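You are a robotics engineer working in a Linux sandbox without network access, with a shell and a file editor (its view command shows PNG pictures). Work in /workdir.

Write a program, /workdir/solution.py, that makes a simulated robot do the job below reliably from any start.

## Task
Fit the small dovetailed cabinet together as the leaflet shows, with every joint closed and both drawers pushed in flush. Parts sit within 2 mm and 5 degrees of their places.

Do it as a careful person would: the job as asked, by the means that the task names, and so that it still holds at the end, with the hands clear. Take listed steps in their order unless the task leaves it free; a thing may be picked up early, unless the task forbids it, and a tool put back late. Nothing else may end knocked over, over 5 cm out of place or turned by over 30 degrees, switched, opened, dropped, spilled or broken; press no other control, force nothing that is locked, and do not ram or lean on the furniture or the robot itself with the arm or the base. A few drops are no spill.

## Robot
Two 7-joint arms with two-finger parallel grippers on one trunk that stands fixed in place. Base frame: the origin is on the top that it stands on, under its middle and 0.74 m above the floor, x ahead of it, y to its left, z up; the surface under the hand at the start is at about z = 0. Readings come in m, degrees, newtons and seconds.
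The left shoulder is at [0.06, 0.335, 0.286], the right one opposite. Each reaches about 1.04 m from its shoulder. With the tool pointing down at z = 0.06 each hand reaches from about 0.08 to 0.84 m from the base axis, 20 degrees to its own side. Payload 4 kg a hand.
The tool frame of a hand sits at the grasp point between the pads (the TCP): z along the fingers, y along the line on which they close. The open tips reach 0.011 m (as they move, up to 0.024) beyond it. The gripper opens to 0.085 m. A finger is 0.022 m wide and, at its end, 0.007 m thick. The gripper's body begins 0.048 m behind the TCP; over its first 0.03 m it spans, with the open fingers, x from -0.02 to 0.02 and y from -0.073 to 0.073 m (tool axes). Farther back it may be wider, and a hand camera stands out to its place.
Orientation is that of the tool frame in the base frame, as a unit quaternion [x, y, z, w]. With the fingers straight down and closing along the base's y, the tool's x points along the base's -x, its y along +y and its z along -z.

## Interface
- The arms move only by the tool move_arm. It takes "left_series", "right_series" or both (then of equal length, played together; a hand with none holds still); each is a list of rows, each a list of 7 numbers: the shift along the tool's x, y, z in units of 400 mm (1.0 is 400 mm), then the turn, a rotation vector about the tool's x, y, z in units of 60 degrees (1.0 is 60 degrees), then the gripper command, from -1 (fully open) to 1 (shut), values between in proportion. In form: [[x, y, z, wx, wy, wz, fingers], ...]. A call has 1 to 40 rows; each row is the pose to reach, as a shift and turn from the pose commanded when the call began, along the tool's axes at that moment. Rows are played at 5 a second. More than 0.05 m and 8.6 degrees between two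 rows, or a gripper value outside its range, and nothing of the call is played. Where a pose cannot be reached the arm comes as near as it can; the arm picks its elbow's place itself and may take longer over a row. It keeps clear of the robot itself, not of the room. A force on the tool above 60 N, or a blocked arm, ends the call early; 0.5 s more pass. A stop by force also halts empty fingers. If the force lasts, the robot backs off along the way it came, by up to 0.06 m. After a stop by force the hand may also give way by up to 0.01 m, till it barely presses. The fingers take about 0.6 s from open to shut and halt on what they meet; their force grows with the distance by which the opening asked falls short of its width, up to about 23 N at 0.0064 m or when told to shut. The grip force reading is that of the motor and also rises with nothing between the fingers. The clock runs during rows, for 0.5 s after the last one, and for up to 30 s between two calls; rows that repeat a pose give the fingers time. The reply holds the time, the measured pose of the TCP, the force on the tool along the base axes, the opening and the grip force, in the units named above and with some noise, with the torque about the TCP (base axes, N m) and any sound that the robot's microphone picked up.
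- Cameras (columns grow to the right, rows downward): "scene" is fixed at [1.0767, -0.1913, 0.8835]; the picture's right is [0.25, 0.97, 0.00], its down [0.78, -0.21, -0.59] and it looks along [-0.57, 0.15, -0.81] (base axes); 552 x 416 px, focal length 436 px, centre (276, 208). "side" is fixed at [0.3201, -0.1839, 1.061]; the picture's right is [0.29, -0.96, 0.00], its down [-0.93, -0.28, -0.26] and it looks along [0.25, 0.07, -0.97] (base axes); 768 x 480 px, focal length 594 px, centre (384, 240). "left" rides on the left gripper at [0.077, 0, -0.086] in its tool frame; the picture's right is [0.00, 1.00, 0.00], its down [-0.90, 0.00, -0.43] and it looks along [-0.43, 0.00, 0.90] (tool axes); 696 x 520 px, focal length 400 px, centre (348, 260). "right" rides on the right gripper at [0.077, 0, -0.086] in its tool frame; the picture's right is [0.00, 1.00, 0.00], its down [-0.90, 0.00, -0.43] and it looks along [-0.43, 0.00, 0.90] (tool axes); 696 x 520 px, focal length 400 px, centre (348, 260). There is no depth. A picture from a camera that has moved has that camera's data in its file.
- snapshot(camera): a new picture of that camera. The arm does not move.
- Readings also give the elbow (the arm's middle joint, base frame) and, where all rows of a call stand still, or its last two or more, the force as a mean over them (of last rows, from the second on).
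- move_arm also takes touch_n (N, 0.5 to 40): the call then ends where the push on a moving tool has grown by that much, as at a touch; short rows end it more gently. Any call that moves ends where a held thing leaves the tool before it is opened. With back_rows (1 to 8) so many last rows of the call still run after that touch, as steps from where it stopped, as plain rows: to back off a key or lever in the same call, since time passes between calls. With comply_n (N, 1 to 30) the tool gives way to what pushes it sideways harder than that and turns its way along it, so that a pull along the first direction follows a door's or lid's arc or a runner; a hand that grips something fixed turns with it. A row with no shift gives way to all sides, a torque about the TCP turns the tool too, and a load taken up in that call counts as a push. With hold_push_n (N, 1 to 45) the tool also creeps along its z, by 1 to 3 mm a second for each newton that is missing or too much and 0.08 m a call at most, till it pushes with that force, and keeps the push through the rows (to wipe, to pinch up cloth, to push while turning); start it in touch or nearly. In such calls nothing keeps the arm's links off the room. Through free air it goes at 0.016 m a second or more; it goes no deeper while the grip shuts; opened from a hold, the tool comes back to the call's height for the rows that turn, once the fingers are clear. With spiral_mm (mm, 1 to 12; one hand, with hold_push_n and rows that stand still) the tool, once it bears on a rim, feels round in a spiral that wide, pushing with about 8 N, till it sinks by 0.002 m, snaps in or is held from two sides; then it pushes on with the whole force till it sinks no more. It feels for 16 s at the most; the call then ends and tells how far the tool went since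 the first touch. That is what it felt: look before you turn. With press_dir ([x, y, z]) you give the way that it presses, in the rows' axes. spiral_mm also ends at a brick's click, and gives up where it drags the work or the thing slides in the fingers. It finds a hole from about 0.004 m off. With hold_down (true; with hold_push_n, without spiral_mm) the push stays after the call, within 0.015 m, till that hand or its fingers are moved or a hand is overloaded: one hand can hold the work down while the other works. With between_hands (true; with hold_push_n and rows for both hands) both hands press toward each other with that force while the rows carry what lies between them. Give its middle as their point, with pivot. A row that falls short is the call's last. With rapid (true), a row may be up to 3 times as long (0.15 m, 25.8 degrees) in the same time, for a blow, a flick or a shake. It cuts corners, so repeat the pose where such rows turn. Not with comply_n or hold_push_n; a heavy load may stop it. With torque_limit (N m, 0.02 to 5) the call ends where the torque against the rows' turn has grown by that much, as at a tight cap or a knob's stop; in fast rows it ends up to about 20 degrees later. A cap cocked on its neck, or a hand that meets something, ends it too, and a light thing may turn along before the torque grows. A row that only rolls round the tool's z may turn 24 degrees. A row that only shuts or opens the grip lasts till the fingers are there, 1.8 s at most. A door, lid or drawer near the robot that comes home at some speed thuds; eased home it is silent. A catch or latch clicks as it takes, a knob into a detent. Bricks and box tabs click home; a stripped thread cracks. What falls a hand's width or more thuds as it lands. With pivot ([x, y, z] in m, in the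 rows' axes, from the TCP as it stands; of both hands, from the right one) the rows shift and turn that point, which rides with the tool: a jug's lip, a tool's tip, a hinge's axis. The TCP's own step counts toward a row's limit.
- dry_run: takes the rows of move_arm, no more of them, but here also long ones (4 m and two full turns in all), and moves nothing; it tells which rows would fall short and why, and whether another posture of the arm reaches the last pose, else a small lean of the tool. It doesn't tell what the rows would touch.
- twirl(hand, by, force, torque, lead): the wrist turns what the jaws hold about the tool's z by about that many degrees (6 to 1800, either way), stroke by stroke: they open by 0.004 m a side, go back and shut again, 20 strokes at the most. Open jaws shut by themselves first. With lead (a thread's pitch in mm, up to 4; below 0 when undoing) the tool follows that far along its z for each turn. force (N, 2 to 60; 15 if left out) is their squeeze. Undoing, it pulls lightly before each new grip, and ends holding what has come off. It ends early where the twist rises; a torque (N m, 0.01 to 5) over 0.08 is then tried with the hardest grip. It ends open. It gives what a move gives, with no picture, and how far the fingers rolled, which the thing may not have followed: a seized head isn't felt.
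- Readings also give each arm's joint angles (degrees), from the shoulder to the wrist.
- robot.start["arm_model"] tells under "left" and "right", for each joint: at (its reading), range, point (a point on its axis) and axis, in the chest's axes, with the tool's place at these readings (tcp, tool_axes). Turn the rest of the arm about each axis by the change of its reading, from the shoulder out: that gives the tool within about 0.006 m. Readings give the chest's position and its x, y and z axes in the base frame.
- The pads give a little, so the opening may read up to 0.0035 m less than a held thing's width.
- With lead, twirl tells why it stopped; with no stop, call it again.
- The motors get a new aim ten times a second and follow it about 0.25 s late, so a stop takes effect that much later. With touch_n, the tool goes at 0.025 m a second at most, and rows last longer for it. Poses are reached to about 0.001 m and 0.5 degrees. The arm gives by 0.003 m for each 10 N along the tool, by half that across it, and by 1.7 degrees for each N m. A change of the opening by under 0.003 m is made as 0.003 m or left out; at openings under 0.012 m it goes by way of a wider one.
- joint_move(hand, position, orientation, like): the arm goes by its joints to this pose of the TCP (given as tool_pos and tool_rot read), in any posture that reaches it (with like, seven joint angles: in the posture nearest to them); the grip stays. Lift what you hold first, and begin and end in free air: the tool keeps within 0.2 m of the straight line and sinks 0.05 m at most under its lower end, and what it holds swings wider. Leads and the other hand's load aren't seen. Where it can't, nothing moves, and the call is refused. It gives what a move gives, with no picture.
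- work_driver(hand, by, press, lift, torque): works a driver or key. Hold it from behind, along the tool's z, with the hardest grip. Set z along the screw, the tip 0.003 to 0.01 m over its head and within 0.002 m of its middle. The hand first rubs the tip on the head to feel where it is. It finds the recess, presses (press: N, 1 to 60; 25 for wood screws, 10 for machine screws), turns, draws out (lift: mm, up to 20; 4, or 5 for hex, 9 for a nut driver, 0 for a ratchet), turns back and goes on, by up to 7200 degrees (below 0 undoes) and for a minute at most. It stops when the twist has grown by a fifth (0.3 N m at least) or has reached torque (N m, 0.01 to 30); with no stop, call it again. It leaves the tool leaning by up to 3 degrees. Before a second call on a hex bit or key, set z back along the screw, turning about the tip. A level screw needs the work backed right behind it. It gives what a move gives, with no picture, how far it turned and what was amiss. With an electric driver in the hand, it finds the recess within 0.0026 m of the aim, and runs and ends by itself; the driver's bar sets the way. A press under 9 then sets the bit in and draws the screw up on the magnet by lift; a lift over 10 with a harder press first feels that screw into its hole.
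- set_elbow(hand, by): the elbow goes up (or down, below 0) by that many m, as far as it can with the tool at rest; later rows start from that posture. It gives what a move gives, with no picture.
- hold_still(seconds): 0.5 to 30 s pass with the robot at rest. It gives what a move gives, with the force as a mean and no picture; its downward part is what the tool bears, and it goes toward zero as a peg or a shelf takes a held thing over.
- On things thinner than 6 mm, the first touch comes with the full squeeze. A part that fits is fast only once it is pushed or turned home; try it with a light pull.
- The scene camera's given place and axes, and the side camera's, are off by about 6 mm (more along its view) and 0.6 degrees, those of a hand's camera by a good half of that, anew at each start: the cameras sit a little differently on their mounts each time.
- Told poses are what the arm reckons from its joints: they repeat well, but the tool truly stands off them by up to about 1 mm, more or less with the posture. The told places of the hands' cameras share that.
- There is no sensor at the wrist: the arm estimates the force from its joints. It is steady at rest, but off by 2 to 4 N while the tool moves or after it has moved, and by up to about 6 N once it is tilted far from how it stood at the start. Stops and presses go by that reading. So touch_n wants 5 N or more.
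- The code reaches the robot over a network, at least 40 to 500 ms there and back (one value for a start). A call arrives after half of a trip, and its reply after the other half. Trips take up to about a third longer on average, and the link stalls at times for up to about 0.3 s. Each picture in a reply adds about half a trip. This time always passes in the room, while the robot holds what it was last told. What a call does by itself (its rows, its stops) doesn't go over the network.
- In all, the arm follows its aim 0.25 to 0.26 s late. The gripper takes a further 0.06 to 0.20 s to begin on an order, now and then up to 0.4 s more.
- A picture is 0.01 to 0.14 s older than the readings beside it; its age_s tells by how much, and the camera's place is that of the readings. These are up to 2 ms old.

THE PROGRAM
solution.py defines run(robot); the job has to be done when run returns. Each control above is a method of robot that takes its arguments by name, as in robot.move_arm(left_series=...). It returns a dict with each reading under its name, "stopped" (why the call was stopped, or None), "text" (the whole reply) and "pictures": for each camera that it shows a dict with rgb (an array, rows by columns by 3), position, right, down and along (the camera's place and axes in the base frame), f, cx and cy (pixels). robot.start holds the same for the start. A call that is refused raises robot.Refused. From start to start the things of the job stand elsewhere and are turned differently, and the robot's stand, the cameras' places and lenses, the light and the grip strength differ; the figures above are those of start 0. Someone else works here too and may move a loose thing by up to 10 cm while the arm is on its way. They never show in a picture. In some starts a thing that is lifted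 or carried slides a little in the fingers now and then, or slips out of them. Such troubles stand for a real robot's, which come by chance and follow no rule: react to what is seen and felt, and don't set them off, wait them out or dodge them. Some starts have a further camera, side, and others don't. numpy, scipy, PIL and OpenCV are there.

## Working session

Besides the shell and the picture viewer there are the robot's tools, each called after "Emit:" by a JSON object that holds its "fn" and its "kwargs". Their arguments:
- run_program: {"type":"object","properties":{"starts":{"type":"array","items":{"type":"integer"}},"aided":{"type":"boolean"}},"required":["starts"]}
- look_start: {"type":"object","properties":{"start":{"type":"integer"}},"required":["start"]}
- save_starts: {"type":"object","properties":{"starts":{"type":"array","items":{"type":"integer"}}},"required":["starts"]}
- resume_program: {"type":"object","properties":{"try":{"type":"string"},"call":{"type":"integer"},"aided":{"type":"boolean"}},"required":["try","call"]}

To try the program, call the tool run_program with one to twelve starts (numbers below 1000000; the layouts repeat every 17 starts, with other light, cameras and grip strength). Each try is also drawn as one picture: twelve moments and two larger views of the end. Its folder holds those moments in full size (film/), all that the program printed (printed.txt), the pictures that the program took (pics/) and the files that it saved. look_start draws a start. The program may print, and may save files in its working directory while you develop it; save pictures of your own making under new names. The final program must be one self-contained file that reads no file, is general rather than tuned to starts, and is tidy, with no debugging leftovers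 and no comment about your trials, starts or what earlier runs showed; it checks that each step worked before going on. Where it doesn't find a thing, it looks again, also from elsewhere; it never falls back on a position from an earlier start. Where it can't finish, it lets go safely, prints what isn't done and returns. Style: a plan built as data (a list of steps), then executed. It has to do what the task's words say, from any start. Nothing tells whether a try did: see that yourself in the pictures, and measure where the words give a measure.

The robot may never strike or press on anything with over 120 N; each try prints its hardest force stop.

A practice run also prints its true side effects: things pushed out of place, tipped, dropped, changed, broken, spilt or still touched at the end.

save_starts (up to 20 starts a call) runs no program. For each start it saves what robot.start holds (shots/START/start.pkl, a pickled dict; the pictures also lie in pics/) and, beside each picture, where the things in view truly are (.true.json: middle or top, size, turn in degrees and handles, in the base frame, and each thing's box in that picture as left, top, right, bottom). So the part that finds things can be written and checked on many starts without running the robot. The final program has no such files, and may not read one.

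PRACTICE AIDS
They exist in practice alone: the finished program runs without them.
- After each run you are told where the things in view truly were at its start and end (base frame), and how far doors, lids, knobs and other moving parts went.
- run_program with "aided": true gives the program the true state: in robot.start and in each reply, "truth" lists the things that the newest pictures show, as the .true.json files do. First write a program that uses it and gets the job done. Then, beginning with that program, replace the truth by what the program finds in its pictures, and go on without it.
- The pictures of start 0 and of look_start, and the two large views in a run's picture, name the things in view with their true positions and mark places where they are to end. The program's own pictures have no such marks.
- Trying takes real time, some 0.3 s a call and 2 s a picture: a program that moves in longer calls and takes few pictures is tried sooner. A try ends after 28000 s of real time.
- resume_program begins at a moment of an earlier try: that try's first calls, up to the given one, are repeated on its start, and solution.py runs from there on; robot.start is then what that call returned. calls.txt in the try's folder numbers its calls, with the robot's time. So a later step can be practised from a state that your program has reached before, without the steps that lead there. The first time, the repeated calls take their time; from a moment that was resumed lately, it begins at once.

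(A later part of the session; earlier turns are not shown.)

```bash
cd /workdir; ls; wc -l src/* dev/*; cat build.sh; cat src/a_shapes.py
```

```text
__pycache__
build.sh
dev
mont.py
pics
runs
shots
solution.py
src
start0
tab.py
   281 src/a_shapes.py
   331 src/b_vision.py
   281 src/c_arms.py
   157 src/d_cell.py
   270 src/e_job.py
    40 dev/base.py
     8 dev/c1.py
   192 dev/dims.py
     8 dev/e1.py
    25 dev/geo0.py
    13 dev/h1.py
    10 dev/h2.py
    70 dev/hook.py
    43 dev/kin0.py
    36 dev/off.py
    17 dev/t1.py
     7 dev/v1.py
    12 dev/v2.py
    45 dev/x1.py
    33 dev/x2.py
  1879 total
#!/bin/bash
cd /workdir
if [ "$1" = final ]; then cat src/[a-z]_*.py > solution.py; else cat src/[a-z]_*.py dev/hook.py > solution.py; fi
python3 -m py_compile solution.py
"""Fit the dovetailed cabinet together with two arms and their hand cameras.

Lengths are in mm, angles in degrees, forces in N and poses are 4 x 4 matrices in the base frame.
The cabinet's own axes are x along its length, y toward its back and z up.
"""
import contextlib
import copy
import functools
import itertools
from collections import namedtuple

import cv2
import numpy as np
from numpy.linalg import inv, norm
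from scipy.spatial import cKDTree
from scipy.spatial.transform import Rotation


class Trouble(Exception):
    """An action could not be done or did not have its effect."""


# ---------------------------------------------------------------------------------- poses

X, Y, Z = np.eye(3)


def frame(position, axes=np.eye(3)):
    result = np.eye(4)
    result[:3, :3], result[:3, 3] = axes, position
    return result


def pose(x=0., y=0., z=0., rx=0., ry=0., rz=0.):
    return frame((x, y, z), Rotation.from_rotvec((rx, ry, rz), degrees=True).as_matrix())


def twist(motion):
    """The six numbers that pose() turns into this motion."""
    return np.r_[motion[:3, 3], Rotation.from_matrix(motion[:3, :3]).as_rotvec(degrees=True)]


def gap(first, second):
    """Distance and angle between two poses."""
    change = twist(inv(first) @ second)
    return norm(change[:3]), norm(change[3:])


def carry(motion, points):
    return points @ np.swapaxes(motion[..., :3, :3], -1, -2) + motion[..., None, :3, 3]


def unit(vectors):
    return vectors / np.maximum(norm(vectors, axis=-1, keepdims=True), 1e-9)


def spin(axis, angles):
    """Rotations about a coordinate axis by angles in radians."""
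    i, j = (axis + 1) % 3, (axis + 2) % 3
    result = np.zeros(np.shape(angles) + (3, 3))
    result[..., axis, axis] = 1
    result[..., i, i] = result[..., j, j] = np.cos(angles)
    result[..., j, i], result[..., i, j] = np.sin(angles), -np.sin(angles)
    return result


def rigid(axes):
    return Rotation.from_matrix(axes).as_matrix()


# --------------------------------------------------------------------------------- shapes

TABLE, WALNUT, MAPLE, CHERRY, BLACK, OAK, PAPER, OTHER = range(8)


class Prism:
    """A convex solid through some outlines, each given with its level along one axis."""

    def __init__(self, sections, material, axis=2, rounded=False):
        count, bands = len(sections[0][1]), len(sections) - 1
        self.corners = np.vstack([np.insert(np.array(outline, float), axis, level, axis=1) for level, outline in sections])
        self.material, self.rounded, self.faces, self.edges = material, rounded, [], []
        for base, i in itertools.product(range(0, bands * count, count), range(count)):
            a, b = base + i, base + (i + 1) % count
            self.faces.append([a, b, b + count, a + count])
            self.edges += [(a, b, a, a - count if base else -2), (b, b + count, a, b)]
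        self.edges += [(a + count, b + count, a, -1) for a, b, *_ in self.faces[-count:]]
        self.faces += [list(range(count)), list(range(-count, 0))]
        a, b, c = self.corners[[face[:3] for face in self.faces]].transpose(1, 0, 2)
        normals = unit(np.cross(b - a, c - a))
        normals *= np.sign((normals * (a - self.corners.mean(0))).sum(1))[:, None]
        self.planes = np.c_[normals, (normals * a).sum(1)]

    def edge_samples(self, step):
        """For each sample its place, the stretch of edge that it stands for, and the normals on either side."""
        for number, (a, b, first, second) in enumerate(self.edges):
            start, whole = self.corners[a], self.corners[b] - self.corners[a]
            count = int(max(norm(whole) / step + 1, 0 if self.rounded else min(norm(whole), 4)))
            for share in (np.arange(count) + 0.5) / count:
                yield (start + share * whole, whole / count, self.planes[first, :3], self.planes[second, :3]), number

    def face_samples(self, step):
        for index, face in enumerate(self.faces):
            corners, normal = self.corners[face], self.planes[index, :3]
            axes = np.array([unit(corners[1] - corners[0]), np.cross(normal, unit(corners[1] - corners[0]))])
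            others = np.delete(self.planes, index, axis=0)
            for offset in itertools.product(*(spaced(size - 2, step) for size in np.ptp(corners @ axes.T, axis=0))):
                point = corners.mean(0) + offset @ axes
                if (others[:, :3] @ point < others[:, 3] - 0.1).all():
                    yield point, normal


def spaced(length, step):
    count = max(1, int(length / step) + 1)
    return (np.arange(count) - (count - 1) / 2) * step


def drawn_out(outline, levels, material, **options):
    return Prism([(level, outline) for level in levels], material, **options)


def block(xs, ys, zs, material):
    return drawn_out([(xs[0], ys[0]), (xs[1], ys[0]), (xs[1], ys[1]), (xs[0], ys[1])], zs, material)


def circle(u, v, radius):
    return [(u + radius * np.cos(a), v + radius * np.sin(a)) for a in np.radians(np.arange(15, 360, 30))]


def both(half):
    return -half, half


class Shape:
    """Prisms joined into one body, with sample points on its creases and on its faces."""

    def __init__(self, prisms, step=2., boxes=None):
        most = max(len(prism.planes) for prism in prisms)
        self.planes = np.array([np.resize(prism.planes, (most, 4)) for prism in prisms])
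        self.boxes = np.array(boxes or [(prism.corners.min(0), prism.corners.max(0)) for prism in prisms])
        self.corners = np.vstack([prism.corners for prism in prisms])
        self.low, self.high = self.boxes[:, 0].min(0), self.boxes[:, 1].max(0)
        self.materials = np.array([prism.material for prism in prisms])

        edges = [(sample, number * len(prisms) + index, prism.rounded)
                 for index, prism in enumerate(prisms) for sample, number in prism.edge_samples(step)]
        samples, line, rounded = (np.array(values) for values in zip(*edges))
        point, stretch, first, second = samples.transpose(1, 0, 2)
        along = unit(stretch)
        ring = np.array([self.material_at(point + 0.1 * (np.cos(a) * first + np.sin(a) * np.cross(along, first)))
                         for a in np.radians(np.arange(22.5, 360, 45))])
        air = (ring < 0).sum(0)
        flat = (air == 4) & ((ring == ring.max(0)).sum(0) == 4) & ~rounded
        keep = (air > 0) & (air < 8) & ~flat
        self.edge, self.stretch, self.line, self.rounded = point[keep], stretch[keep], line[keep], rounded[keep]
        self.flanks = np.stack([first, second], axis=1)[keep]

        faces = [(sample, prism.material) for prism in prisms for sample in prism.face_samples(2 * step)]
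        point, normal = np.array([sample for sample, _ in faces]).transpose(1, 0, 2)
        keep = self.material_at(point + 0.01 * normal) < 0
        self.face, self.facing = point[keep], normal[keep]
        self.material = np.array([material for _, material in faces])[keep]

    def material_at(self, points):
        inside = (np.einsum('spi,ni->nsp', self.planes[..., :3], points) < self.planes[..., 3]).all(2)
        return np.where(inside, self.materials, -1).max(1)

    def hides(self, points, eye):
        """Which points the body hides from an eye, all in its own frame."""
        rays, centre = eye - points, (self.low + self.high) / 2
        share = (((centre - points) * rays).sum(1) / (rays * rays).sum(1)).clip(0, 1)
        near = norm(points + share[:, None] * rays - centre, axis=1) < norm(self.high - centre)
        normals, offsets = self.planes[..., :3], self.planes[..., 3] - 0.05
        heights = offsets - np.einsum('spi,ni->nsp', normals, points[near])
        slopes = normals @ eye - offsets + heights + 1e-9
        enter = np.where(slopes < 0, heights / slopes, 0).max(2).clip(0, None)
        leave = np.where(slopes > 0, heights / slopes, 1).min(2).clip(None, 1)
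        near[near] = (leave - enter > 1e-4).any(1)
        return near


def board(groove_floor):
    """Bottom or top: a walnut board with two tails at each end and a groove that stops short of the back."""
    prisms = [block(both(4.55), (19.55, 30), both(5), WALNUT), block(both(4.55), (-30, 19.55), groove_floor, WALNUT)]
    for sx in both(1):
        prisms.append(block((sx * 4.55, sx * 59.6), both(30), both(5), WALNUT))
        for sy in both(1):
            tail = np.array([(59.6, 6.05), (70, 4.25), (70, 25.75), (59.6, 24.05)]) * (sx, sy)
            prisms.append(drawn_out(tail, both(5), WALNUT))
    return prisms


def holes(y, top):
    return [drawn_out(circle(x, y, 3.5), (top - 1, top + 0.02), OTHER) for x in both(22)]


def side():
    prisms = [block(both(5), (-30, 19.45), both(19.9), MAPLE), block(both(5), (24.1, 30), both(19.9), MAPLE),
              block((-0.9, 5), (19.45, 24.1), both(19.9), MAPLE)]
    for heights in ((19.9, 29.65), (-29.65, -19.9)):
        prisms.append(drawn_out([(-5, -5.45), (5, -3.8), (5, 3.8), (-5, 5.45)], heights, MAPLE))
        prisms += [drawn_out([(-5, s * 24.6), (5, s * 26.1), (5, s * 30), (-5, s * 30)], heights, MAPLE) for s in both(1)]
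    return prisms


def drawer():
    prisms = [block(both(27.55), (-18, -12.15), both(19.5), CHERRY), block(both(23.55), (26.3, 30), both(19.5), MAPLE),
              block(both(23.55), (-12.15, 26.3), (-19.5, -15.5), OTHER),
              drawn_out(circle(0, 0, 6.1), (-30.4, -25), OTHER, axis=1, rounded=True),
              drawn_out(circle(0, 0, 2.3), (-25, -18), OTHER, axis=1, rounded=True)]
    for s in both(1):
        wall = [(s * 27.25, -12.15), (s * 27.25, 29), (s * 26.25, 30), (s * 23.55, 30), (s * 23.55, -12.15)]
        prisms.append(drawn_out(wall, both(19.5), MAPLE))
    return prisms


def handle():
    def section(radius):
        centres = [(3, 11.5), (-3, 11.5), (-3, 7.5), (3, 7.5)]
        return [(y + radius * np.cos(a), z + radius * np.sin(a)) for quarter, (y, z) in enumerate(centres)
                for a in np.radians(90 * quarter + np.array([0, 30, 60, 90]))]

    ends = [(-36, 0.3), (-35.6, 1.5), (-34.5, 2.6), (-33, 3)]
    prisms = [Prism([(x, section(radius)) for x, radius in ends + [(-x, radius) for x, radius in ends[::-1]]],
                    BLACK, axis=0, rounded=True)]
    for x in both(22):
        prisms += [Prism([(-7.3, circle(x, 0, 5.55)), (4.5, circle(x, 0, 4.5))], BLACK, rounded=True),
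                   drawn_out(circle(x, 0, 2.9), (-14.5, -7.3), MAPLE, rounded=True)]
    return prisms


def jig():
    stops = [block((s * 71.3, s * 84.6), both(18.2), (9, 15), MAPLE) for s in both(1)]
    return stops + [block(both(100.5), both(60.5), (0, 9), OAK), block(both(42.3), (31.3, 44.6), (9, 15), MAPLE)]


def leaflet():
    return [drawn_out([(-96.5, 0), (-94.5, 0), (59, 265), (57, 265)], both(210), PAPER, axis=0)]


SHAPES = {
    'jig': Shape(jig()),
    'wide rack': Shape([block(both(80), both(42), (0, 18), OAK)]),
    'long rack': Shape([block(both(80), (-64, 20), (0, 18), OAK)] + holes(-44, 18)),
    'leaflet': Shape(leaflet(), step=6., boxes=[[(-210, -97 + 0.58 * z, 0), (210, 97, z + 15)] for z in range(0, 265, 15)]),
    'wall': Shape([block(both(2000), (0, 500), both(2000), OTHER)], step=2000.),
    'bottom': Shape(board((-5, 1.65))),
    'side': Shape(side()),
    'back panel': Shape([block(both(63.5), both(1.9), both(19.85), CHERRY)]),
    'divider': Shape([block(both(3.85), both(24.3), both(22.8), CHERRY)]),
    'top': Shape(board((-1.65, 5)) + holes(0, 5)),
    'handle': Shape(handle()),
    'drawer': Shape(drawer()),
}


class Thing:
    """Something on the table. Its rest is a pose in which it lies level, wherever that is.

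    It may stand in a fixture, and it has a home in the cabinet once it is fitted.
    """

    def __init__(self, kind, at, rest=np.eye(4)):
        self.kind, self.shape, self.pose, self.rest = kind, SHAPES[kind], at, rest
        self.fixture = self.home = None

    @property
    def centre(self):
        return self.pose[:3, 3]

    def surrounds(self, point):
        local = carry(inv(self.pose), point)
        return ((local > self.shape.boxes[:, 0].min(0) - 3) & (local < self.shape.boxes[:, 1].max(0) + 3)).all()

    def levelled(self):
        """Its pose without any error in height and tilt."""
        axes = (self.pose @ inv(self.rest))[:3, :3]
        heading = np.degrees(np.arctan2(axes[1, 0] - axes[0, 1], axes[0, 0] + axes[1, 1]))
        return frame((*self.centre[:2], self.rest[2, 3]), (pose(rz=heading) @ self.rest)[:3, :3])
```

```bash
cd /workdir; cat src/b_vision.py
```

```text
# --------------------------------------------------------------------------------- vision

CAMERA = pose(76.9, 0, -86.3, ry=-25.5) @ pose(rz=90)

# Upward faces against the table: mean and spread of log(red / green), log(blue / green) and log(green).
COLOURS = {
    TABLE: ((0, 0, 0), (.03, .04, .25)),
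    WALNUT: ((.115, .095, -.42), (.04, .05, .18)),
    MAPLE: ((-.10, .08, .38), (.04, .04, .14)),
    CHERRY: ((.18, .02, -.17), (.045, .05, .16)),
    BLACK: ((-.11, .22, -.80), (.06, .07, .25)),
    OAK: ((-.04, .05, -.13), (.025, .03, .22)),
    PAPER: ((-.18, .24, .40), (.04, .04, .18)),
}

Group = namedtuple('Group', 'things frame spread')
Group.__doc__ = """Things that may be off together, and by how much along and about the axes of a frame."""


class Lens:
    """What a hand camera's told data leave out: how it sits on its mount and how bright edges bleed."""

    def __init__(self):
        self.origin, self.mount, self.bleed = np.zeros(3), np.eye(4), -0.15
        self.table_colour, self.calibrated = None, False


class View:
    """A picture from a hand camera, with the parts of it that the robot covers masked out."""

    def __init__(self, picture, lens):
        axes = rigid(np.array([picture[name] for name in ('right', 'down', 'along')]).T)
        self.told, self.lens = frame(1000 * np.array(picture['position']) - lens.origin, axes), lens
        self.hand = self.told @ inv(CAMERA)
        self.focal, self.middle = picture['f'], np.array([picture['cx'], picture['cy']]) - 0.5
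        self.rgb = np.asarray(picture['rgb'], np.float32) / 255
        self.light = cv2.GaussianBlur(self.rgb ** 2.2, (0, 0), 0.6)
        self.free = np.zeros(self.rgb.shape[:2], np.uint8)
        self.free[5:-5, 5:-5] = 1

    @property
    def pose(self):
        return self.told @ self.lens.mount

    def likeness(self):
        """For each material a picture of how well each pixel has its colour, from 0 to 1."""
        red, green, blue = np.log(cv2.GaussianBlur(self.rgb, (0, 0), 0.7) + 0.015).transpose(2, 0, 1)
        colour = np.dstack([red - green, blue - green, green])
        if self.lens.table_colour is None:
            shown, table = colour[self.free > 0][::7], np.array([0.25, -0.32, -0.72])
            for width in (2, 2, 1.5, 1, 1):
                weights = np.exp(-np.square((shown - table) / (width * np.array([.06, .06, .5]))).sum(1))
                table = np.average(shown, axis=0, weights=weights + 1e-12)
            self.lens.table_colour = table
        colour -= self.lens.table_colour
        alike = np.float32([np.exp(-np.square((colour - mean) / spread).sum(2) / 8) for mean, spread in COLOURS.values()])
        alike[PAPER] = cv2.morphologyEx(alike[PAPER], cv2.MORPH_CLOSE, np.ones((41, 41), np.uint8))
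        return alike

    def project(self, points):
        local = (points - self.pose[:3, 3]) @ self.pose[:3, :3]
        return local[..., :2] / np.maximum(local[..., 2:], 1) * self.focal + self.middle, local

    def mask(self, spheres):
        for *centre, radius in spheres:
            ray = centre - self.pose[:3, 3]
            if unit(ray) @ self.pose[:3, 2] > 0.3 and norm(ray) > 1.5 * radius:
                across = unit(np.cross(ray, self.pose[:3, 0]))
                ring = centre + np.array(circle(0, 0, radius * 1.1 + 1.5)) @ [across, np.cross(unit(ray), across)]
                cv2.fillConvexPoly(self.free, self.project(ring)[0].clip(-9999, 9999).astype(np.int32), 0)

    def unmask(self, polygon):
        cv2.fillConvexPoly(self.free[:-4], self.project(polygon)[0].round().astype(np.int32), 1)

    @staticmethod
    def pick(image, pixels):
        columns, rows = np.moveaxis((pixels + 0.5).astype(int), -1, 0)
        return image[rows.clip(0, image.shape[0] - 1), columns.clip(0, image.shape[1] - 1)]

    def sees(self, points, things):
        seen = self.pick(self.free, self.project(points)[0]) > 0
        seen &= points[:, 2] > -3
        for thing in things:
            back = inv(thing.pose)
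            seen[seen] = ~thing.shape.hides(carry(back, points[seen]), (back @ self.pose)[:3, 3])
        return seen

    def edges_in_sight(self, thing, things):
        """Indices of the thing's edge samples that show; of round parts only the outline does."""
        shape = thing.shape
        rays = unit((inv(thing.pose) @ self.pose)[:3, 3] - shape.edge)
        facing = np.einsum('nfi,ni->nf', shape.flanks, rays)
        index = np.flatnonzero((~shape.rounded | (facing.prod(1) < 0)) & (abs((rays * unit(shape.stretch)).sum(1)) < 0.97))
        return index[self.sees(carry(thing.pose, shape.edge[index]), things)]

    def outline(self, thing, index):
        """Edge samples in the base frame and in the picture, their normals there, and their weights.

        A long edge counts for no more than a short one, since it is off as a whole if it is off at all.
        """
        points, line = carry(thing.pose, thing.shape.edge[index]), thing.shape.line[index]
        pixels = self.project(points)[0]
        stretch = self.project(points + thing.shape.stretch[index] @ thing.pose[:3, :3].T)[0] - pixels
        lengths = norm(stretch, axis=1)
        return points, pixels, unit(stretch)[:, ::-1] * (1, -1), lengths / np.bincount(line, lengths)[line].clip(20, None)

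    def ridges(self):
        """For eight directions a picture of how near each pixel is to a clear edge with that normal, from 0 to 1."""
        shade = cv2.GaussianBlur(255 * self.rgb, (0, 0), 1)
        across, down, result = cv2.Sobel(shade, -1, 1, 0) / 8, cv2.Sobel(shade, -1, 0, 1) / 8, []
        for angle in np.arange(8) * np.pi / 8:
            normal, along = (norm(across * np.cos(a) + down * np.sin(a), axis=2) for a in (angle, angle + np.pi / 2))
            clear = ((normal - 1.5 * along - 2) / 5).clip(0, 1).astype(np.float32)
            result.append(cv2.GaussianBlur(cv2.dilate(clear, np.ones((5, 5))), (0, 0), 2.5))
        return np.array(result)

    def rough_match(self, shape, poses):
        """For many poses of a shape at once, roughly what share of its edges the picture has."""
        index = np.random.default_rng(0).permutation(len(shape.edge))
        index = index[np.bincount(shape.line)[shape.line[index]] * np.linspace(0, 1, len(index)) < 3]
        edge, stretch, flanks = shape.edge[index], shape.stretch[index], shape.flanks[index]
        eyes = (inv(poses) @ self.pose)[:, :3, 3]
        facing = np.einsum('nfi,pi->pnf', flanks, eyes) > (flanks * edge[:, None]).sum(2)
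        pixels, ends = (self.project(carry(poses, points))[0] for points in (edge, edge + stretch))
        seen = np.where(shape.rounded[index], facing.sum(2) == 1, facing.any(2)) & (self.pick(self.free, pixels) > 0)
        turn = np.round(np.arctan2(*np.moveaxis((ends - pixels) * (-1, 1), -1, 0)) * 8 / np.pi).astype(int) % 8
        columns, rows = np.moveaxis((pixels + 0.5).astype(int).clip(0, np.array(self.free.shape[::-1]) - 1), -1, 0)
        return (seen * self.ridges[turn, rows, columns]).sum(1) / (seen.sum(1) + 0.05 * len(index))

    def nearest_edges(self, pixels, normals, reach):
        """For each sample: how far along its normal the likeliest edge lies, its strength and its contrast."""
        steps = np.arange(-reach - 1, reach + 1.01, 0.5)
        profile = 0
        for aside in range(-2, 3):
            spots = (pixels + aside * normals[:, ::-1] * (1, -1))[:, None] + steps[:, None] * normals[:, None]
            profile = profile + cv2.remap(self.light, spots.astype(np.float32), None, cv2.INTER_CUBIC) / 5
        shade = 255 * profile.clip(0, None) ** (1 / 2.2)
        slope, strength = (norm(values[:, 2:] - values[:, :-2], axis=2) for values in (profile, shade))
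        steps, rows = steps[1:-1], np.arange(len(pixels))
        peak = np.pad((slope[:, 1:-1] >= slope[:, :-2]) & (slope[:, 1:-1] > slope[:, 2:]), ((0, 0), (1, 1)))
        merit = peak * np.sqrt(strength) * np.exp(-(steps / reach) ** 2)
        best = merit.argmax(1).clip(1, len(steps) - 2)
        before, at, after = (slope[rows, best + k] for k in (-1, 0, 1))
        offset = steps[best] + 0.25 * (before - after) / np.minimum(before - 2 * at + after, -1e-9)
        behind, ahead = (shade[rows, (best + k).clip(0, len(steps) + 1)].mean(1) for k in (-2, 4))
        found = merit.max(1) > 0
        return offset * found, strength[rows, best] * found, (ahead - behind) / (ahead + behind + 1)


def crowded(pixels, normals):
    """Which samples have a different edge so close beside them that the two blur together."""
    first, second = cKDTree(pixels).query_pairs(4., output_type='ndarray').T
    result = np.zeros(len(pixels), bool)
    for one, other in ((first, second), (second, first)):
        across = abs(((pixels[other] - pixels[one]) * normals[one]).sum(1))
        result[one[(across > 0.3) & (across < 3.2) & (abs((normals[one] * normals[other]).sum(1)) > 0.7)]] = True
    return result


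def fit(views, groups, scenery, reaches=(8, 5, 3, 2, 2), lens=None):
    """Move the groups, and if given the lens, till the things' edges lie on the edges in the views."""
    things = list(dict.fromkeys(thing for group in groups for thing in group.things))
    blockers = list(dict.fromkeys(things + list(scenery)))
    spreads = [value for group in groups for value in group.spread] + [6, 6, 8, .6, .6, .6, .3] * bool(lens)
    prior, total = 1 / np.square(spreads), np.zeros(len(spreads))
    for count, reach in enumerate(reaches):
        if count % 2 == 0:
            sight = {(view, thing): view.edges_in_sight(thing, blockers) for view in views for thing in things}
        parts = [part for view in views for part in edge_equations(view, things, sight, groups, reach, lens)]
        if not parts:
            return
        slopes, offsets, trust = (np.concatenate(values) for values in zip(*parts))
        change = np.zeros(len(total))
        for softness in np.linspace(reach, max(reach / 5, 0.35), 8):
            weighted = slopes.T * trust / (1 + ((offsets - slopes @ change) / softness) ** 2)
            change = np.linalg.solve(weighted @ slopes + np.diag(prior), weighted @ offsets - prior * total)
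        total += change
        for index, group in enumerate(groups):
            motion = group.frame @ pose(*change[6 * index:6 * index + 6]) @ inv(group.frame)
            for thing in group.things:
                thing.pose = motion @ thing.pose
        if lens:
            lens.mount, lens.bleed = lens.mount @ pose(*change[-7:-1]), lens.bleed + change[-1]


def edge_equations(view, things, sight, groups, reach, lens):
    """How each unknown moves each edge sample along its normal, how far it should move, and its weight."""
    shown = [thing for thing in things if len(sight[view, thing])]
    if not shown:
        return
    owner = np.repeat(np.arange(len(shown)), [len(sight[view, thing]) for thing in shown])
    points, pixels, normals, weights = (np.concatenate(values) for values in
                                        zip(*(view.outline(thing, sight[view, thing]) for thing in shown)))
    offsets, strength, contrast = view.nearest_edges(pixels, normals, reach)
    local = view.project(points)[1]
    pull = np.c_[normals, -(normals * local[:, :2]).sum(1) / local[:, 2]] * view.focal / local[:, 2:]
    columns = []
    for group in groups:
        member = np.array([thing in group.things for thing in shown])[owner, None]
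        push = member * (pull @ view.pose[:3, :3].T @ group.frame[:3, :3])
        columns += [push, np.radians(np.cross(carry(inv(group.frame), points), push))]
    if lens:
        columns += [-pull, -np.radians(np.cross(local, pull)), -contrast[:, None]]
    trust = 12 * weights * ((strength - 3) / 12).clip(0, 1) * np.where(crowded(pixels, normals), 0.1, 1)
    yield np.hstack(columns), offsets + view.lens.bleed * contrast, trust


class Pattern:
    """The colours that some things show from above, in a frame on the table under their most telling patch."""

    def __init__(self, *things):
        points, normals, materials = (np.concatenate(values) for values in zip(*(
            (carry(thing.pose, thing.shape.face), thing.shape.facing @ thing.pose[:3, :3].T, thing.shape.material)
            for thing in things)))
        up = (normals[:, 2] > 0.45) & (materials != OTHER)
        for thing in things:
            up[up] = ~thing.shape.hides(carry(inv(thing.pose), points[up]), (inv(thing.pose) @ (0, 0, 5000, 1))[:3])
        points, normals, materials = points[up], normals[up], materials[up]
        self.key = next(material for material in (PAPER, WALNUT, CHERRY, BLACK, MAPLE) if material in materials)
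        patch, slope = points[materials == self.key], unit(normals[materials == self.key].mean(0))
        anchor = patch[norm(patch - patch.mean(0), axis=1).argmin()]
        self.height, self.size = anchor[2], np.sqrt(np.linalg.eigvalsh(np.cov(patch.T)).clip(1, None))[1:]
        random, count, foot = np.random.default_rng(0), int(50 + self.size[0]), anchor * (1, 1, 0)
        around = patch[random.integers(len(patch), size=5000)] + random.normal(0, 4 + self.size[0] / 8, (5000, 3))
        around -= np.outer((around - anchor) @ slope, slope)
        self.border = around[cKDTree(patch).query(around)[0] > 5 + self.size[0] / 15][:count] - foot
        self.patches = [(material, random.permutation(points[materials == material])[:count] - foot)
                        for material in set(materials.tolist())]
        self.things = [(thing.kind, frame(-foot) @ thing.pose) for thing in things]

    def match(self, views, places):
        """How well the pictures have the pattern at each place (x, y, heading), from 0 to 1."""
        axes, score = spin(2, np.radians(places[:, 2])), 1
        for material, points in self.patches + [(None, self.border)]:
            points, agreed, shown = points @ axes.transpose(0, 2, 1) + (places * (1, 1, 0))[:, None], 0, 0
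            for view in views:
                pixels = view.project(points)[0]
                alike = view.pick(view.likeness[self.key if material is None else material], pixels)
                free = view.pick(view.free, pixels)
                agreed, shown = agreed + free * (1 - alike if material is None else alike), shown + free
            share = np.where(shown, agreed / np.maximum(shown, 1), 0.03).sum(1) / np.where(shown, 1, 0.2).sum(1)
            score = score * share ** (1 if material in (None, self.key) else 0.5)
        return score

    def seeds(self, view, scenery, pitch):
        """Points at the pattern's height where the picture has its telling colour."""
        rows, columns = np.nonzero((view.likeness[self.key] > 0.35) & (view.free > 0))
        rays = np.c_[(np.c_[columns, rows] - view.middle) / view.focal, np.ones(len(rows))] @ view.pose[:3, :3].T
        rays = rays[rays[:, 2] < -0.3]
        points = view.pose[:3, 3] + rays * ((self.height - view.pose[2, 3]) / rays[:, 2:])
        points = points[np.unique(np.round(points[:, :2] / pitch), axis=0, return_index=True)[1]]
        return points[view.sees(points, scenery)]

    def guesses(self, views, scenery, centre, radius, count=5):
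        """The things as they would stand at the best few distinct places within a radius."""
        random, pitch = np.random.default_rng(0), max(2.5, self.size[0] / 4)
        seeds = np.vstack([self.seeds(view, scenery, pitch) for view in views])[:, :2]
        seeds = random.permutation(seeds[norm(seeds - centre[:2], axis=1) < radius])[:2000]
        headings = np.arange(0, 360, 15) + random.uniform(0, 15, (len(seeds), 1))
        places = np.c_[np.repeat(seeds, 24, axis=0), headings.ravel()]
        scores = self.match(views, places)
        for _ in range(count):
            if scores.max(initial=0) < 0.05:
                return
            best = places[scores.argmax()]
            scores[(norm((places - best)[:, :2], axis=1) < 3 * pitch + self.size[1] / 2)
                   & (np.cos(np.radians(places[:, 2] - best[2])) > 0.8)] = 0
            for scale in (1.5, 1, 0.6, 0.35, 0.2):
                tries = best + scale * random.normal(0, (pitch, pitch, 7), (200, 3))
                best = tries[self.match(views, tries).argsort()[-8:]].mean(0)
            yield [Thing(kind, pose(*best[:2], rz=best[2]) @ offset, offset) for kind, offset in self.things]


def edge_grade(views, things, scenery):
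    """The share of the things' edges in sight that the pictures confirm."""
    blockers, confirmed, shown = list(dict.fromkeys(things + scenery)), 0, 0.5
    for view, thing in itertools.product(views, things):
        if len(index := view.edges_in_sight(thing, blockers)):
            _, pixels, normals, weights = view.outline(thing, index)
            offsets, strength, _ = view.nearest_edges(pixels, normals, 2)
            confirmed += weights @ (((strength - 3) / 6).clip(0, 1) * np.exp(-(offsets / 1.2) ** 2))
            shown += weights.sum()
    return confirmed / shown


def hunt(views, thing, poses, spread, scenery, count=8):
    """Put the thing at the one of many poses that the views confirm best once it is fitted; returns that grade."""
    scores = np.concatenate([sum(view.rough_match(thing.shape, batch) for view in views)
                             for batch in np.array_split(poses, len(poses) // 1000 + 1)])
    corners, found = carry(poses, np.array([thing.shape.low, thing.shape.high, thing.shape.low * (1, -1, 1)])), []
    for _ in range(count):
        best = scores.argmax()
        scores[abs(corners - corners[best]).max((1, 2)) < 3] = 0
        thing.pose = poses[best]
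        fit(views, [Group([thing], frame(thing.centre, views[0].hand[:3, :3]), spread)], scenery)
        found.append((edge_grade(views, [thing], scenery), thing.pose))
    grade, thing.pose = max(found, key=lambda entry: entry[0])
    return grade


def colour_grade(views, things, scenery):
    """How well the things' upward faces have their colours, and how much of what is around them is table."""
    blockers, own, around = list(dict.fromkeys(things + scenery)), [], []
    ring = things[0].centre * (1, 1, 0) + np.insert(circle(0, 0, norm(things[0].shape.high) + 15), 2, 0, axis=1)
    for view in views:
        alike = view.likeness.transpose(1, 2, 0)
        around += list(view.pick(alike, view.project(ring[view.sees(ring, blockers)])[0])[:, [TABLE, OAK]].max(1))
        for thing in things:
            up = (thing.shape.facing @ thing.pose[2, :3] > 0.45) & (thing.shape.material != OTHER)
            points = carry(thing.pose, thing.shape.face[up])
            seen = view.sees(points, blockers)
            own += list(view.pick(alike, view.project(points[seen])[0])[np.arange(seen.sum()), thing.shape.material[up][seen]])
    return (sum(own) + 1) / (len(own) + 2), (sum(around) + 0.5) / (len(around) + 1)


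def detect(patterns, views, scenery, centre=np.zeros(3), radius=1150., spread=(8, 8, 4, .5, .5, 5)):
    """The things of whichever pattern fits the views best, or None if none fits well."""
    best, found = 0.6, None
    for pattern in patterns:
        for things in pattern.guesses(views, scenery, centre, radius):
            for reaches in ((4, 3, 2), (14, 10, 6, 3, 2)):
                fit(views, [Group(things, frame(things[0].centre), spread)], scenery, reaches)
                own, around = colour_grade(views, things, scenery)
                grade = edge_grade(views, things, scenery) * min(1, own / 0.7) ** 0.5 * min(1, around / 0.4)
                if grade > best and not any(other.surrounds(things[0].centre) for other in scenery):
                    best, found = grade, [copy.copy(thing) for thing in things]
    return found
```

```bash
cd /workdir; cat src/c_arms.py
```

```text
# ----------------------------------------------------------------------------------- arms

FULL_OPENING = 85.
PARKED = np.array([0., -5, 0, 60, 0, 60, 0])
SWIVELS = np.array(list(itertools.product(np.arange(-90, 91, 10), both(1), both(1))), float).T
MAST = np.array([(0, 0, 25, 62), (0, 0, 60, 55), (50, 0, 85, 30), (-50, 0, 85, 35), (-100, 0, 85, 35), (-130, 0, 850, 130)]
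                + [(*point, 26) for point in np.linspace((-10, 0, 84), (-155, 0, 690), 20)], float)


def fingertip(width):
    """How far the tips reach beyond the tool point at this opening."""
    return 11 + 57.15 * (np.sqrt(1 - (width / 114.3 - 0.103) ** 2) - 0.767)


def hand_spheres(width):
    """The hand as spheres (x, y, z, radius) in the tool frame."""
    tip, pad = fingertip(width), width / 2
    finger = [(x, pad + 3.3, tip - back, 3.3) for x in (-7.7, -2.6, 2.6, 7.7) for back in (3.3, 9)]
    finger += [(x, pad + 6.3, tip - back, 6.3) for x in both(4.7) for back in (12, 19, 26, 33)]
    finger += [(x, pad + 24, tip - 47, 10) for x in both(5)]
    finger += [(x, *point, 8) for x in (-11.5, 0, 11.5) for point in np.linspace((pad + 8, tip - 42), (13, -80), 4)]
    finger += [(0, *point, 15) for point in np.linspace((pad + 24, tip - 55), (52 + width / 8, -66 - width / 5), 3)]
    body = [(0, y, -68, 20) for y in (-20, 0, 20)] + [(0, 0, z, 41) for z in (-125, -160, -200, -240)]
    body += [(-42, y, z, 19) for y in both(8) for z in (-95, -112)] + [(83, 0, -100, 24), (55, 0, -117, 14)]
    body += [(62, y, -156, 26) for y in both(22)]
    return np.array(finger + [(x, -y, z, radius) for x, y, z, radius in finger] + body)


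def slit(width):
    """A strip beyond the hand that its camera sees between the fingers' links, in the tool frame."""
    return np.array([(-30, -1, 5), (-30, 1, 5), (-90, 1, 5), (-90, -1, 5)]) * (1, width / 2 + 1, 1)


def placed(motion, spheres):
    centres = carry(motion, spheres[:, :3])
    return np.concatenate([centres, np.broadcast_to(spheres[:, 3:], centres.shape[:-1] + (1,))], axis=-1)


def clearance(spheres, things, balls=()):
    """For each row of spheres, its least distance from the table, the things and further spheres."""
    centres, radii = spheres[..., :3], spheres[..., 3]
    least = centres[..., 2] - radii
    for thing in things:
        local = carry(inv(thing.pose), centres)
        near = norm(local - local.clip(thing.shape.low, thing.shape.high), axis=-1) - radii < 60
        local, boxes = local[near][:, None], thing.shape.boxes
        beyond = np.maximum(boxes[:, 0] - local, local - boxes[:, 1])
        distance = norm(beyond.clip(0, None), axis=-1) + beyond.max(-1).clip(None, 0)
        least[near] = np.minimum(least[near], distance.min(1, initial=99) - radii[near])
    if len(balls):
        distance, index = cKDTree(balls[:, :3]).query(centres, k=3)
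        least = np.minimum(least, (distance - balls[index, 3]).min(-1) - radii)
    return least.min(-1)


class Linkage:
    """Forward and inverse kinematics of an arm whose joints roll and pitch by turns."""

    def __init__(self, model, chest):
        points, axes = 1000 * np.array(model['point'] + [model['tcp']]), unit(np.array(model['axis'] + model['tool_axes']))
        for joint in range(6, -1, -1):
            back = Rotation.from_rotvec(-model['at'][joint] * axes[joint], degrees=True).as_matrix()
            points[joint + 1:] = (points[joint + 1:] - points[joint]) @ back.T + points[joint]
            axes[joint + 1:] = axes[joint + 1:] @ back.T
        self.points, self.limits = points + 1000 * np.array(chest), np.array(model['range'])
        self.signs, self.tool_axes = np.sign(axes[:7].sum(1)), np.round(axes[7:].T)
        self.shoulder = np.r_[self.points[0, :2], self.points[1, 2]]
        self.lengths = np.diff(self.points[1::2, 2])

    def forward(self, postures):
        """The joints' places and the tool's pose."""
        angles, axes = np.radians(postures) * self.signs, np.eye(3)
        places = [np.broadcast_to(self.points[0], angles.shape[:-1] + (3,))]
        for joint, link in enumerate(np.diff(self.points, axis=0)):
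            axes = axes @ spin(2 - joint % 2, angles[..., joint])
            places.append(places[-1] + axes @ link)
        tool = np.zeros(angles.shape[:-1] + (4, 4))
        tool[..., :3, :3], tool[..., :3, 3], tool[..., 3, 3] = axes @ self.tool_axes, places[-1], 1
        return np.stack(places, axis=-2), tool

    def inverse(self, tool):
        """A posture for each entry of SWIVELS, and how far each stays from its nearest joint limit."""
        swivel, shoulder_flip, wrist_flip = np.radians(SWIVELS[0])[:, None], SWIVELS[1], SWIVELS[2]
        upper, fore, hand = self.lengths
        aim = np.tile(tool[:3, 3], (len(swivel), 1))
        for _ in range(5):
            reach = aim - hand * tool[:3, 2] - self.shoulder
            span = norm(reach, axis=1, keepdims=True).clip(upper - fore + 10, upper + fore - 0.1)
            ahead = unit(reach)
            aside = unit(np.cross(Z, ahead))
            share = (upper ** 2 + span ** 2 - fore ** 2) / (2 * upper * span)
            up = share * ahead + np.sqrt(1 - share ** 2) * (np.cos(swivel) * np.cross(ahead, aside) + np.sin(swivel) * aside)
            angles = [np.arctan2(shoulder_flip * up[:, 1], shoulder_flip * up[:, 0]), shoulder_flip * np.arccos(up[:, 2])]
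            axes = spin(2, angles[0]) @ spin(1, angles[1])
            out = np.einsum('nji,nj->ni', axes, unit(span * ahead - upper * up))
            angles += [np.arctan2(out[:, 1], out[:, 0]), np.arccos(out[:, 2])]
            rest = np.swapaxes(axes @ spin(2, angles[2]) @ spin(1, angles[3]), 1, 2) @ tool[:3, :3] @ self.tool_axes.T
            angles += [np.arctan2(wrist_flip * rest[:, 1, 2], wrist_flip * rest[:, 0, 2]),
                       wrist_flip * np.arccos(rest[:, 2, 2].clip(-1, 1)),
                       np.arctan2(wrist_flip * rest[:, 2, 1], -wrist_flip * rest[:, 2, 0])]
            postures = np.degrees(np.stack(angles, axis=1)) * self.signs
            miss = tool[:3, 3] - self.forward(postures)[0][:, -1]
            aim += miss
        room = np.minimum(postures - self.limits[:, 0], self.limits[:, 1] - postures) * (1, 2, 1, 2, 1, 2, 1)
        return postures, np.where(norm(miss, axis=1) < 2, room.min(1), -99)

    def spheres(self, postures):
        """The moving links as spheres."""
        places = self.forward(postures)[0]
        shoulder, elbow, wrist = places[..., 1, :], places[..., 3, :], places[..., 5, :]
        centres = np.concatenate([np.linspace(shoulder, elbow, 8, axis=-2)[..., 2:, :],
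                                  np.linspace(elbow, wrist, 6, axis=-2)[..., 1:, :]], axis=-2)
        return np.insert(centres, 3, 54, axis=-1)

    @property
    def column(self):
        return np.array([(*self.shoulder[:2], height, 50) for height in range(20, 240, 36)])


class Arm:
    """One arm with its gripper and camera."""

    def __init__(self, cell, name):
        self.cell, self.name, self.lens = cell, name, Lens()
        self.linkage = Linkage(cell.reading['arm_model'][name], cell.reading['chest position'])
        self.lens.origin = View(cell.reading['pictures'][name], self.lens).hand[:3, 3] - self.pose[:3, 3]
        self.aim, self.opening = self.pose, FULL_OPENING
        self.held = self.grip = None

    def read(self, what):
        return np.array(self.cell.reading[f'{self.name}_{what}'], float)

    @property
    def posture(self):
        return self.read('joint angles')

    @property
    def width(self):
        return 1000 * float(self.read('width'))

    @property
    def pose(self):
        return frame(1000 * self.read('tool_pos'), Rotation.from_quat(self.read('tool_rot')).as_matrix())

    @property
    def parked(self):
        return self.pose[2, 3] > 700

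    @property
    def spheres(self):
        return np.vstack([self.linkage.spheres(self.posture), placed(self.pose, hand_spheres(self.width))])

    def call(self, control, **arguments):
        """Use a control of the robot; returns why it stopped early, if it did."""
        try:
            self.cell.reading = getattr(self.cell.robot, control)(**arguments)
        except self.cell.robot.Refused as refusal:
            raise Trouble(f'the {self.name} arm refused {control}: {refusal}') from refusal
        if self.held:
            self.held.pose = self.pose @ self.grip
        return self.cell.reading['stopped']

    def look(self):
        view = View(self.cell.robot.snapshot(camera=self.name)['pictures'][self.name], self.lens)
        view.mask(np.vstack([self.spheres, self.cell.rest_of_robot(self)]))
        view.unmask(carry(view.hand, slit(self.width)))
        if self.held:
            self.held.pose = view.hand @ self.grip
        return view

    def line(self, goal, step=15., **options):
        """Move the tool straight to a pose, by about step in each row; returns why it stopped early, if it did."""
        start, change = self.aim, twist(inv(self.aim) @ goal)
        count = int(np.ceil(max(norm(change[:3]), 3 * norm(change[3:])) / step).clip(1, 39))
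        shares = np.minimum(np.arange(1, count + 2) / count, 1)
        rows = np.insert(np.outer(shares, change / np.repeat((400, 60), 3)), 6, 1 - 2 * self.opening / FULL_OPENING, axis=1)
        stop = self.call('move_arm', **{f'{self.name}_series': rows.tolist()}, **options)
        self.aim = goal
        if stop:
            done = twist(inv(start) @ self.pose) @ change / max(change @ change, 1e-6)
            self.aim = start @ pose(*np.clip(done, 0, 1) * change)
            if gap(self.aim, self.pose)[0] > 5:
                self.aim = self.pose
        return stop

    def fingers(self, opening):
        self.opening = float(np.clip(opening, 0, FULL_OPENING))
        self.line(self.aim)

    def body(self, width, load=None):
        """The hand and what it holds, given as (thing, grip), as spheres in the tool frame."""
        spheres = hand_spheres(width)
        if load:
            points = carry(load[1], np.vstack([load[0].shape.edge[::4], load[0].shape.face[::6]]))
            spheres = np.vstack([spheres, np.insert(points, 3, 0, axis=1)])
        return spheres

    def room(self, postures, body, without=None):
        """The clearance of the whole arm in each posture."""
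        spheres = np.concatenate([self.linkage.spheres(postures), placed(self.linkage.forward(postures)[1], body)], axis=-2)
        return clearance(spheres, self.cell.obstacles(without) + [self.cell.floor], self.cell.rest_of_robot(self))

    def stance(self, poses, start=None):
        """The easiest posture at the first pose from which the arm can go straight through the others, and its cost."""
        postures, room = (np.array(values) for values in zip(*map(self.linkage.inverse, poses)))
        room, jump = room.min(0), abs(np.diff(postures, axis=0)).max((0, 2), initial=0)
        way = abs(postures[0] - (self.posture if start is None else start))
        bend = abs(postures[..., [3, 5]]).min((0, 2))
        costs = (0.25 * abs(SWIVELS[0]) + 0.06 * way.max(1) + 0.02 * way.sum(1) + 0.1 * jump
                 + (25 - room).clip(0, None) + (30 - bend).clip(0, None))
        usable = np.flatnonzero((room > 7) & (jump < 50) & (bend > 12))
        for index in usable[costs[usable].argsort()]:
            links = self.linkage.spheres(postures[:, index])
            if clearance(links, self.cell.obstacles(), self.cell.rest_of_robot(self)).min() > 20:
                return postures[0, index], costs[index]
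        return None, np.inf

    def route(self, goal):
        """Postures that lead to the goal with nothing in the way, by up to two stops higher up."""
        body = self.body(max(self.width, self.opening), self.held and (self.held, self.grip))
        start = self.posture
        wanted = np.minimum(self.room(np.array([start, goal]), body, self.held) - 2, 18)
        nodes = [start, goal]
        for share, lift in itertools.product((0, 0.5, 1), (0.08, 0.16, 0.3, 0.6, 1)):
            nodes.append(start + share * (goal - start))
            nodes[-1][1::2] += lift * (PARKED - nodes[-1])[1::2]
        known = {}

        def clear(a, b):
            if (a, b) not in known:
                shares = np.linspace(0, 1, int(abs(nodes[b] - nodes[a]).max() / 1.5) + 3)
                postures = nodes[a] + shares[:, None] * (nodes[b] - nodes[a])
                tools = self.linkage.forward(np.vstack([nodes[:2], postures]))[1][:, :3, 3]
                needed = (wanted + 0.2 * norm(tools[2:, None] - tools[:2], axis=2)).min(1).clip(None, 18)
                known[a, b] = (self.room(postures, body, self.held) > needed).all()
            return known[a, b]

        paths = [(0, *stops, 1) for count in range(3) for stops in itertools.permutations(range(2, len(nodes)), count)]
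        for path in sorted(paths, key=lambda path: sum(10 + norm(nodes[a] - nodes[b]) for a, b in zip(path, path[1:]))):
            if all(map(clear, path, path[1:])):
                return [nodes[index] for index in path[1:]]
        raise Trouble(f'the {self.name} arm has no free way')

    def travel(self, goal):
        for posture in self.route(goal):
            if abs(posture - self.posture).max() < 0.5:
                continue
            tool = self.linkage.forward(posture)[1]
            stop = self.call('joint_move', hand=self.name, position=(tool[:3, 3] / 1000).tolist(), like=posture.tolist(),
                             orientation=Rotation.from_matrix(tool[:3, :3]).as_quat().tolist())
            self.aim = self.pose if stop else tool
            if stop:
                raise Trouble(f'the {self.name} arm was stopped on its way: {stop}')

    def park(self):
        """Raise the arm out of the other one's way, turned aside as far as a wall demands."""
        if not self.parked:
            postures = np.array([(swing, *PARKED[1:6], self.posture[6].clip(-160, 160)) for swing in (0, 12, -12, 25, -25)])
            self.travel(postures[self.room(postures, self.body(self.opening), self.held).clip(None, 12).argmax()])

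    def viewpoint(self, target, distances, elevations, headings):
        """The easiest posture that aims the camera at the target, and its cost; earlier choices are preferred."""
        body, best = self.body(self.opening, self.held and (self.held, self.grip)), (None, np.inf)
        for (far, distance), (low, elevation), heading in itertools.product(enumerate(distances), enumerate(elevations), headings):
            if 12 * (far + low) > best[1]:
                continue
            tool = frame(target) @ pose(rz=heading) @ pose(ry=90 + elevation) @ pose(z=-distance, rz=90) @ inv(CAMERA)
            if clearance(placed(tool, body), self.cell.obstacles(self.held) + [self.cell.floor], self.cell.rest_of_robot(self)) > 15:
                posture, cost = self.stance([tool])
                best = min(best, (posture, cost + 12 * (far + low)), key=lambda choice: choice[1])
        return best

    def look_at(self, target, distances=(200, 260, 340), elevations=(60, 48, 72, 36), headings=range(0, 360, 30)):
        posture, _ = self.viewpoint(target, distances, elevations, headings)
        if posture is None:
            raise Trouble(f'the {self.name} camera cannot be aimed at {np.round(target)}')
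        self.travel(posture)
        self.line(self.aim)
        return self.look()
```

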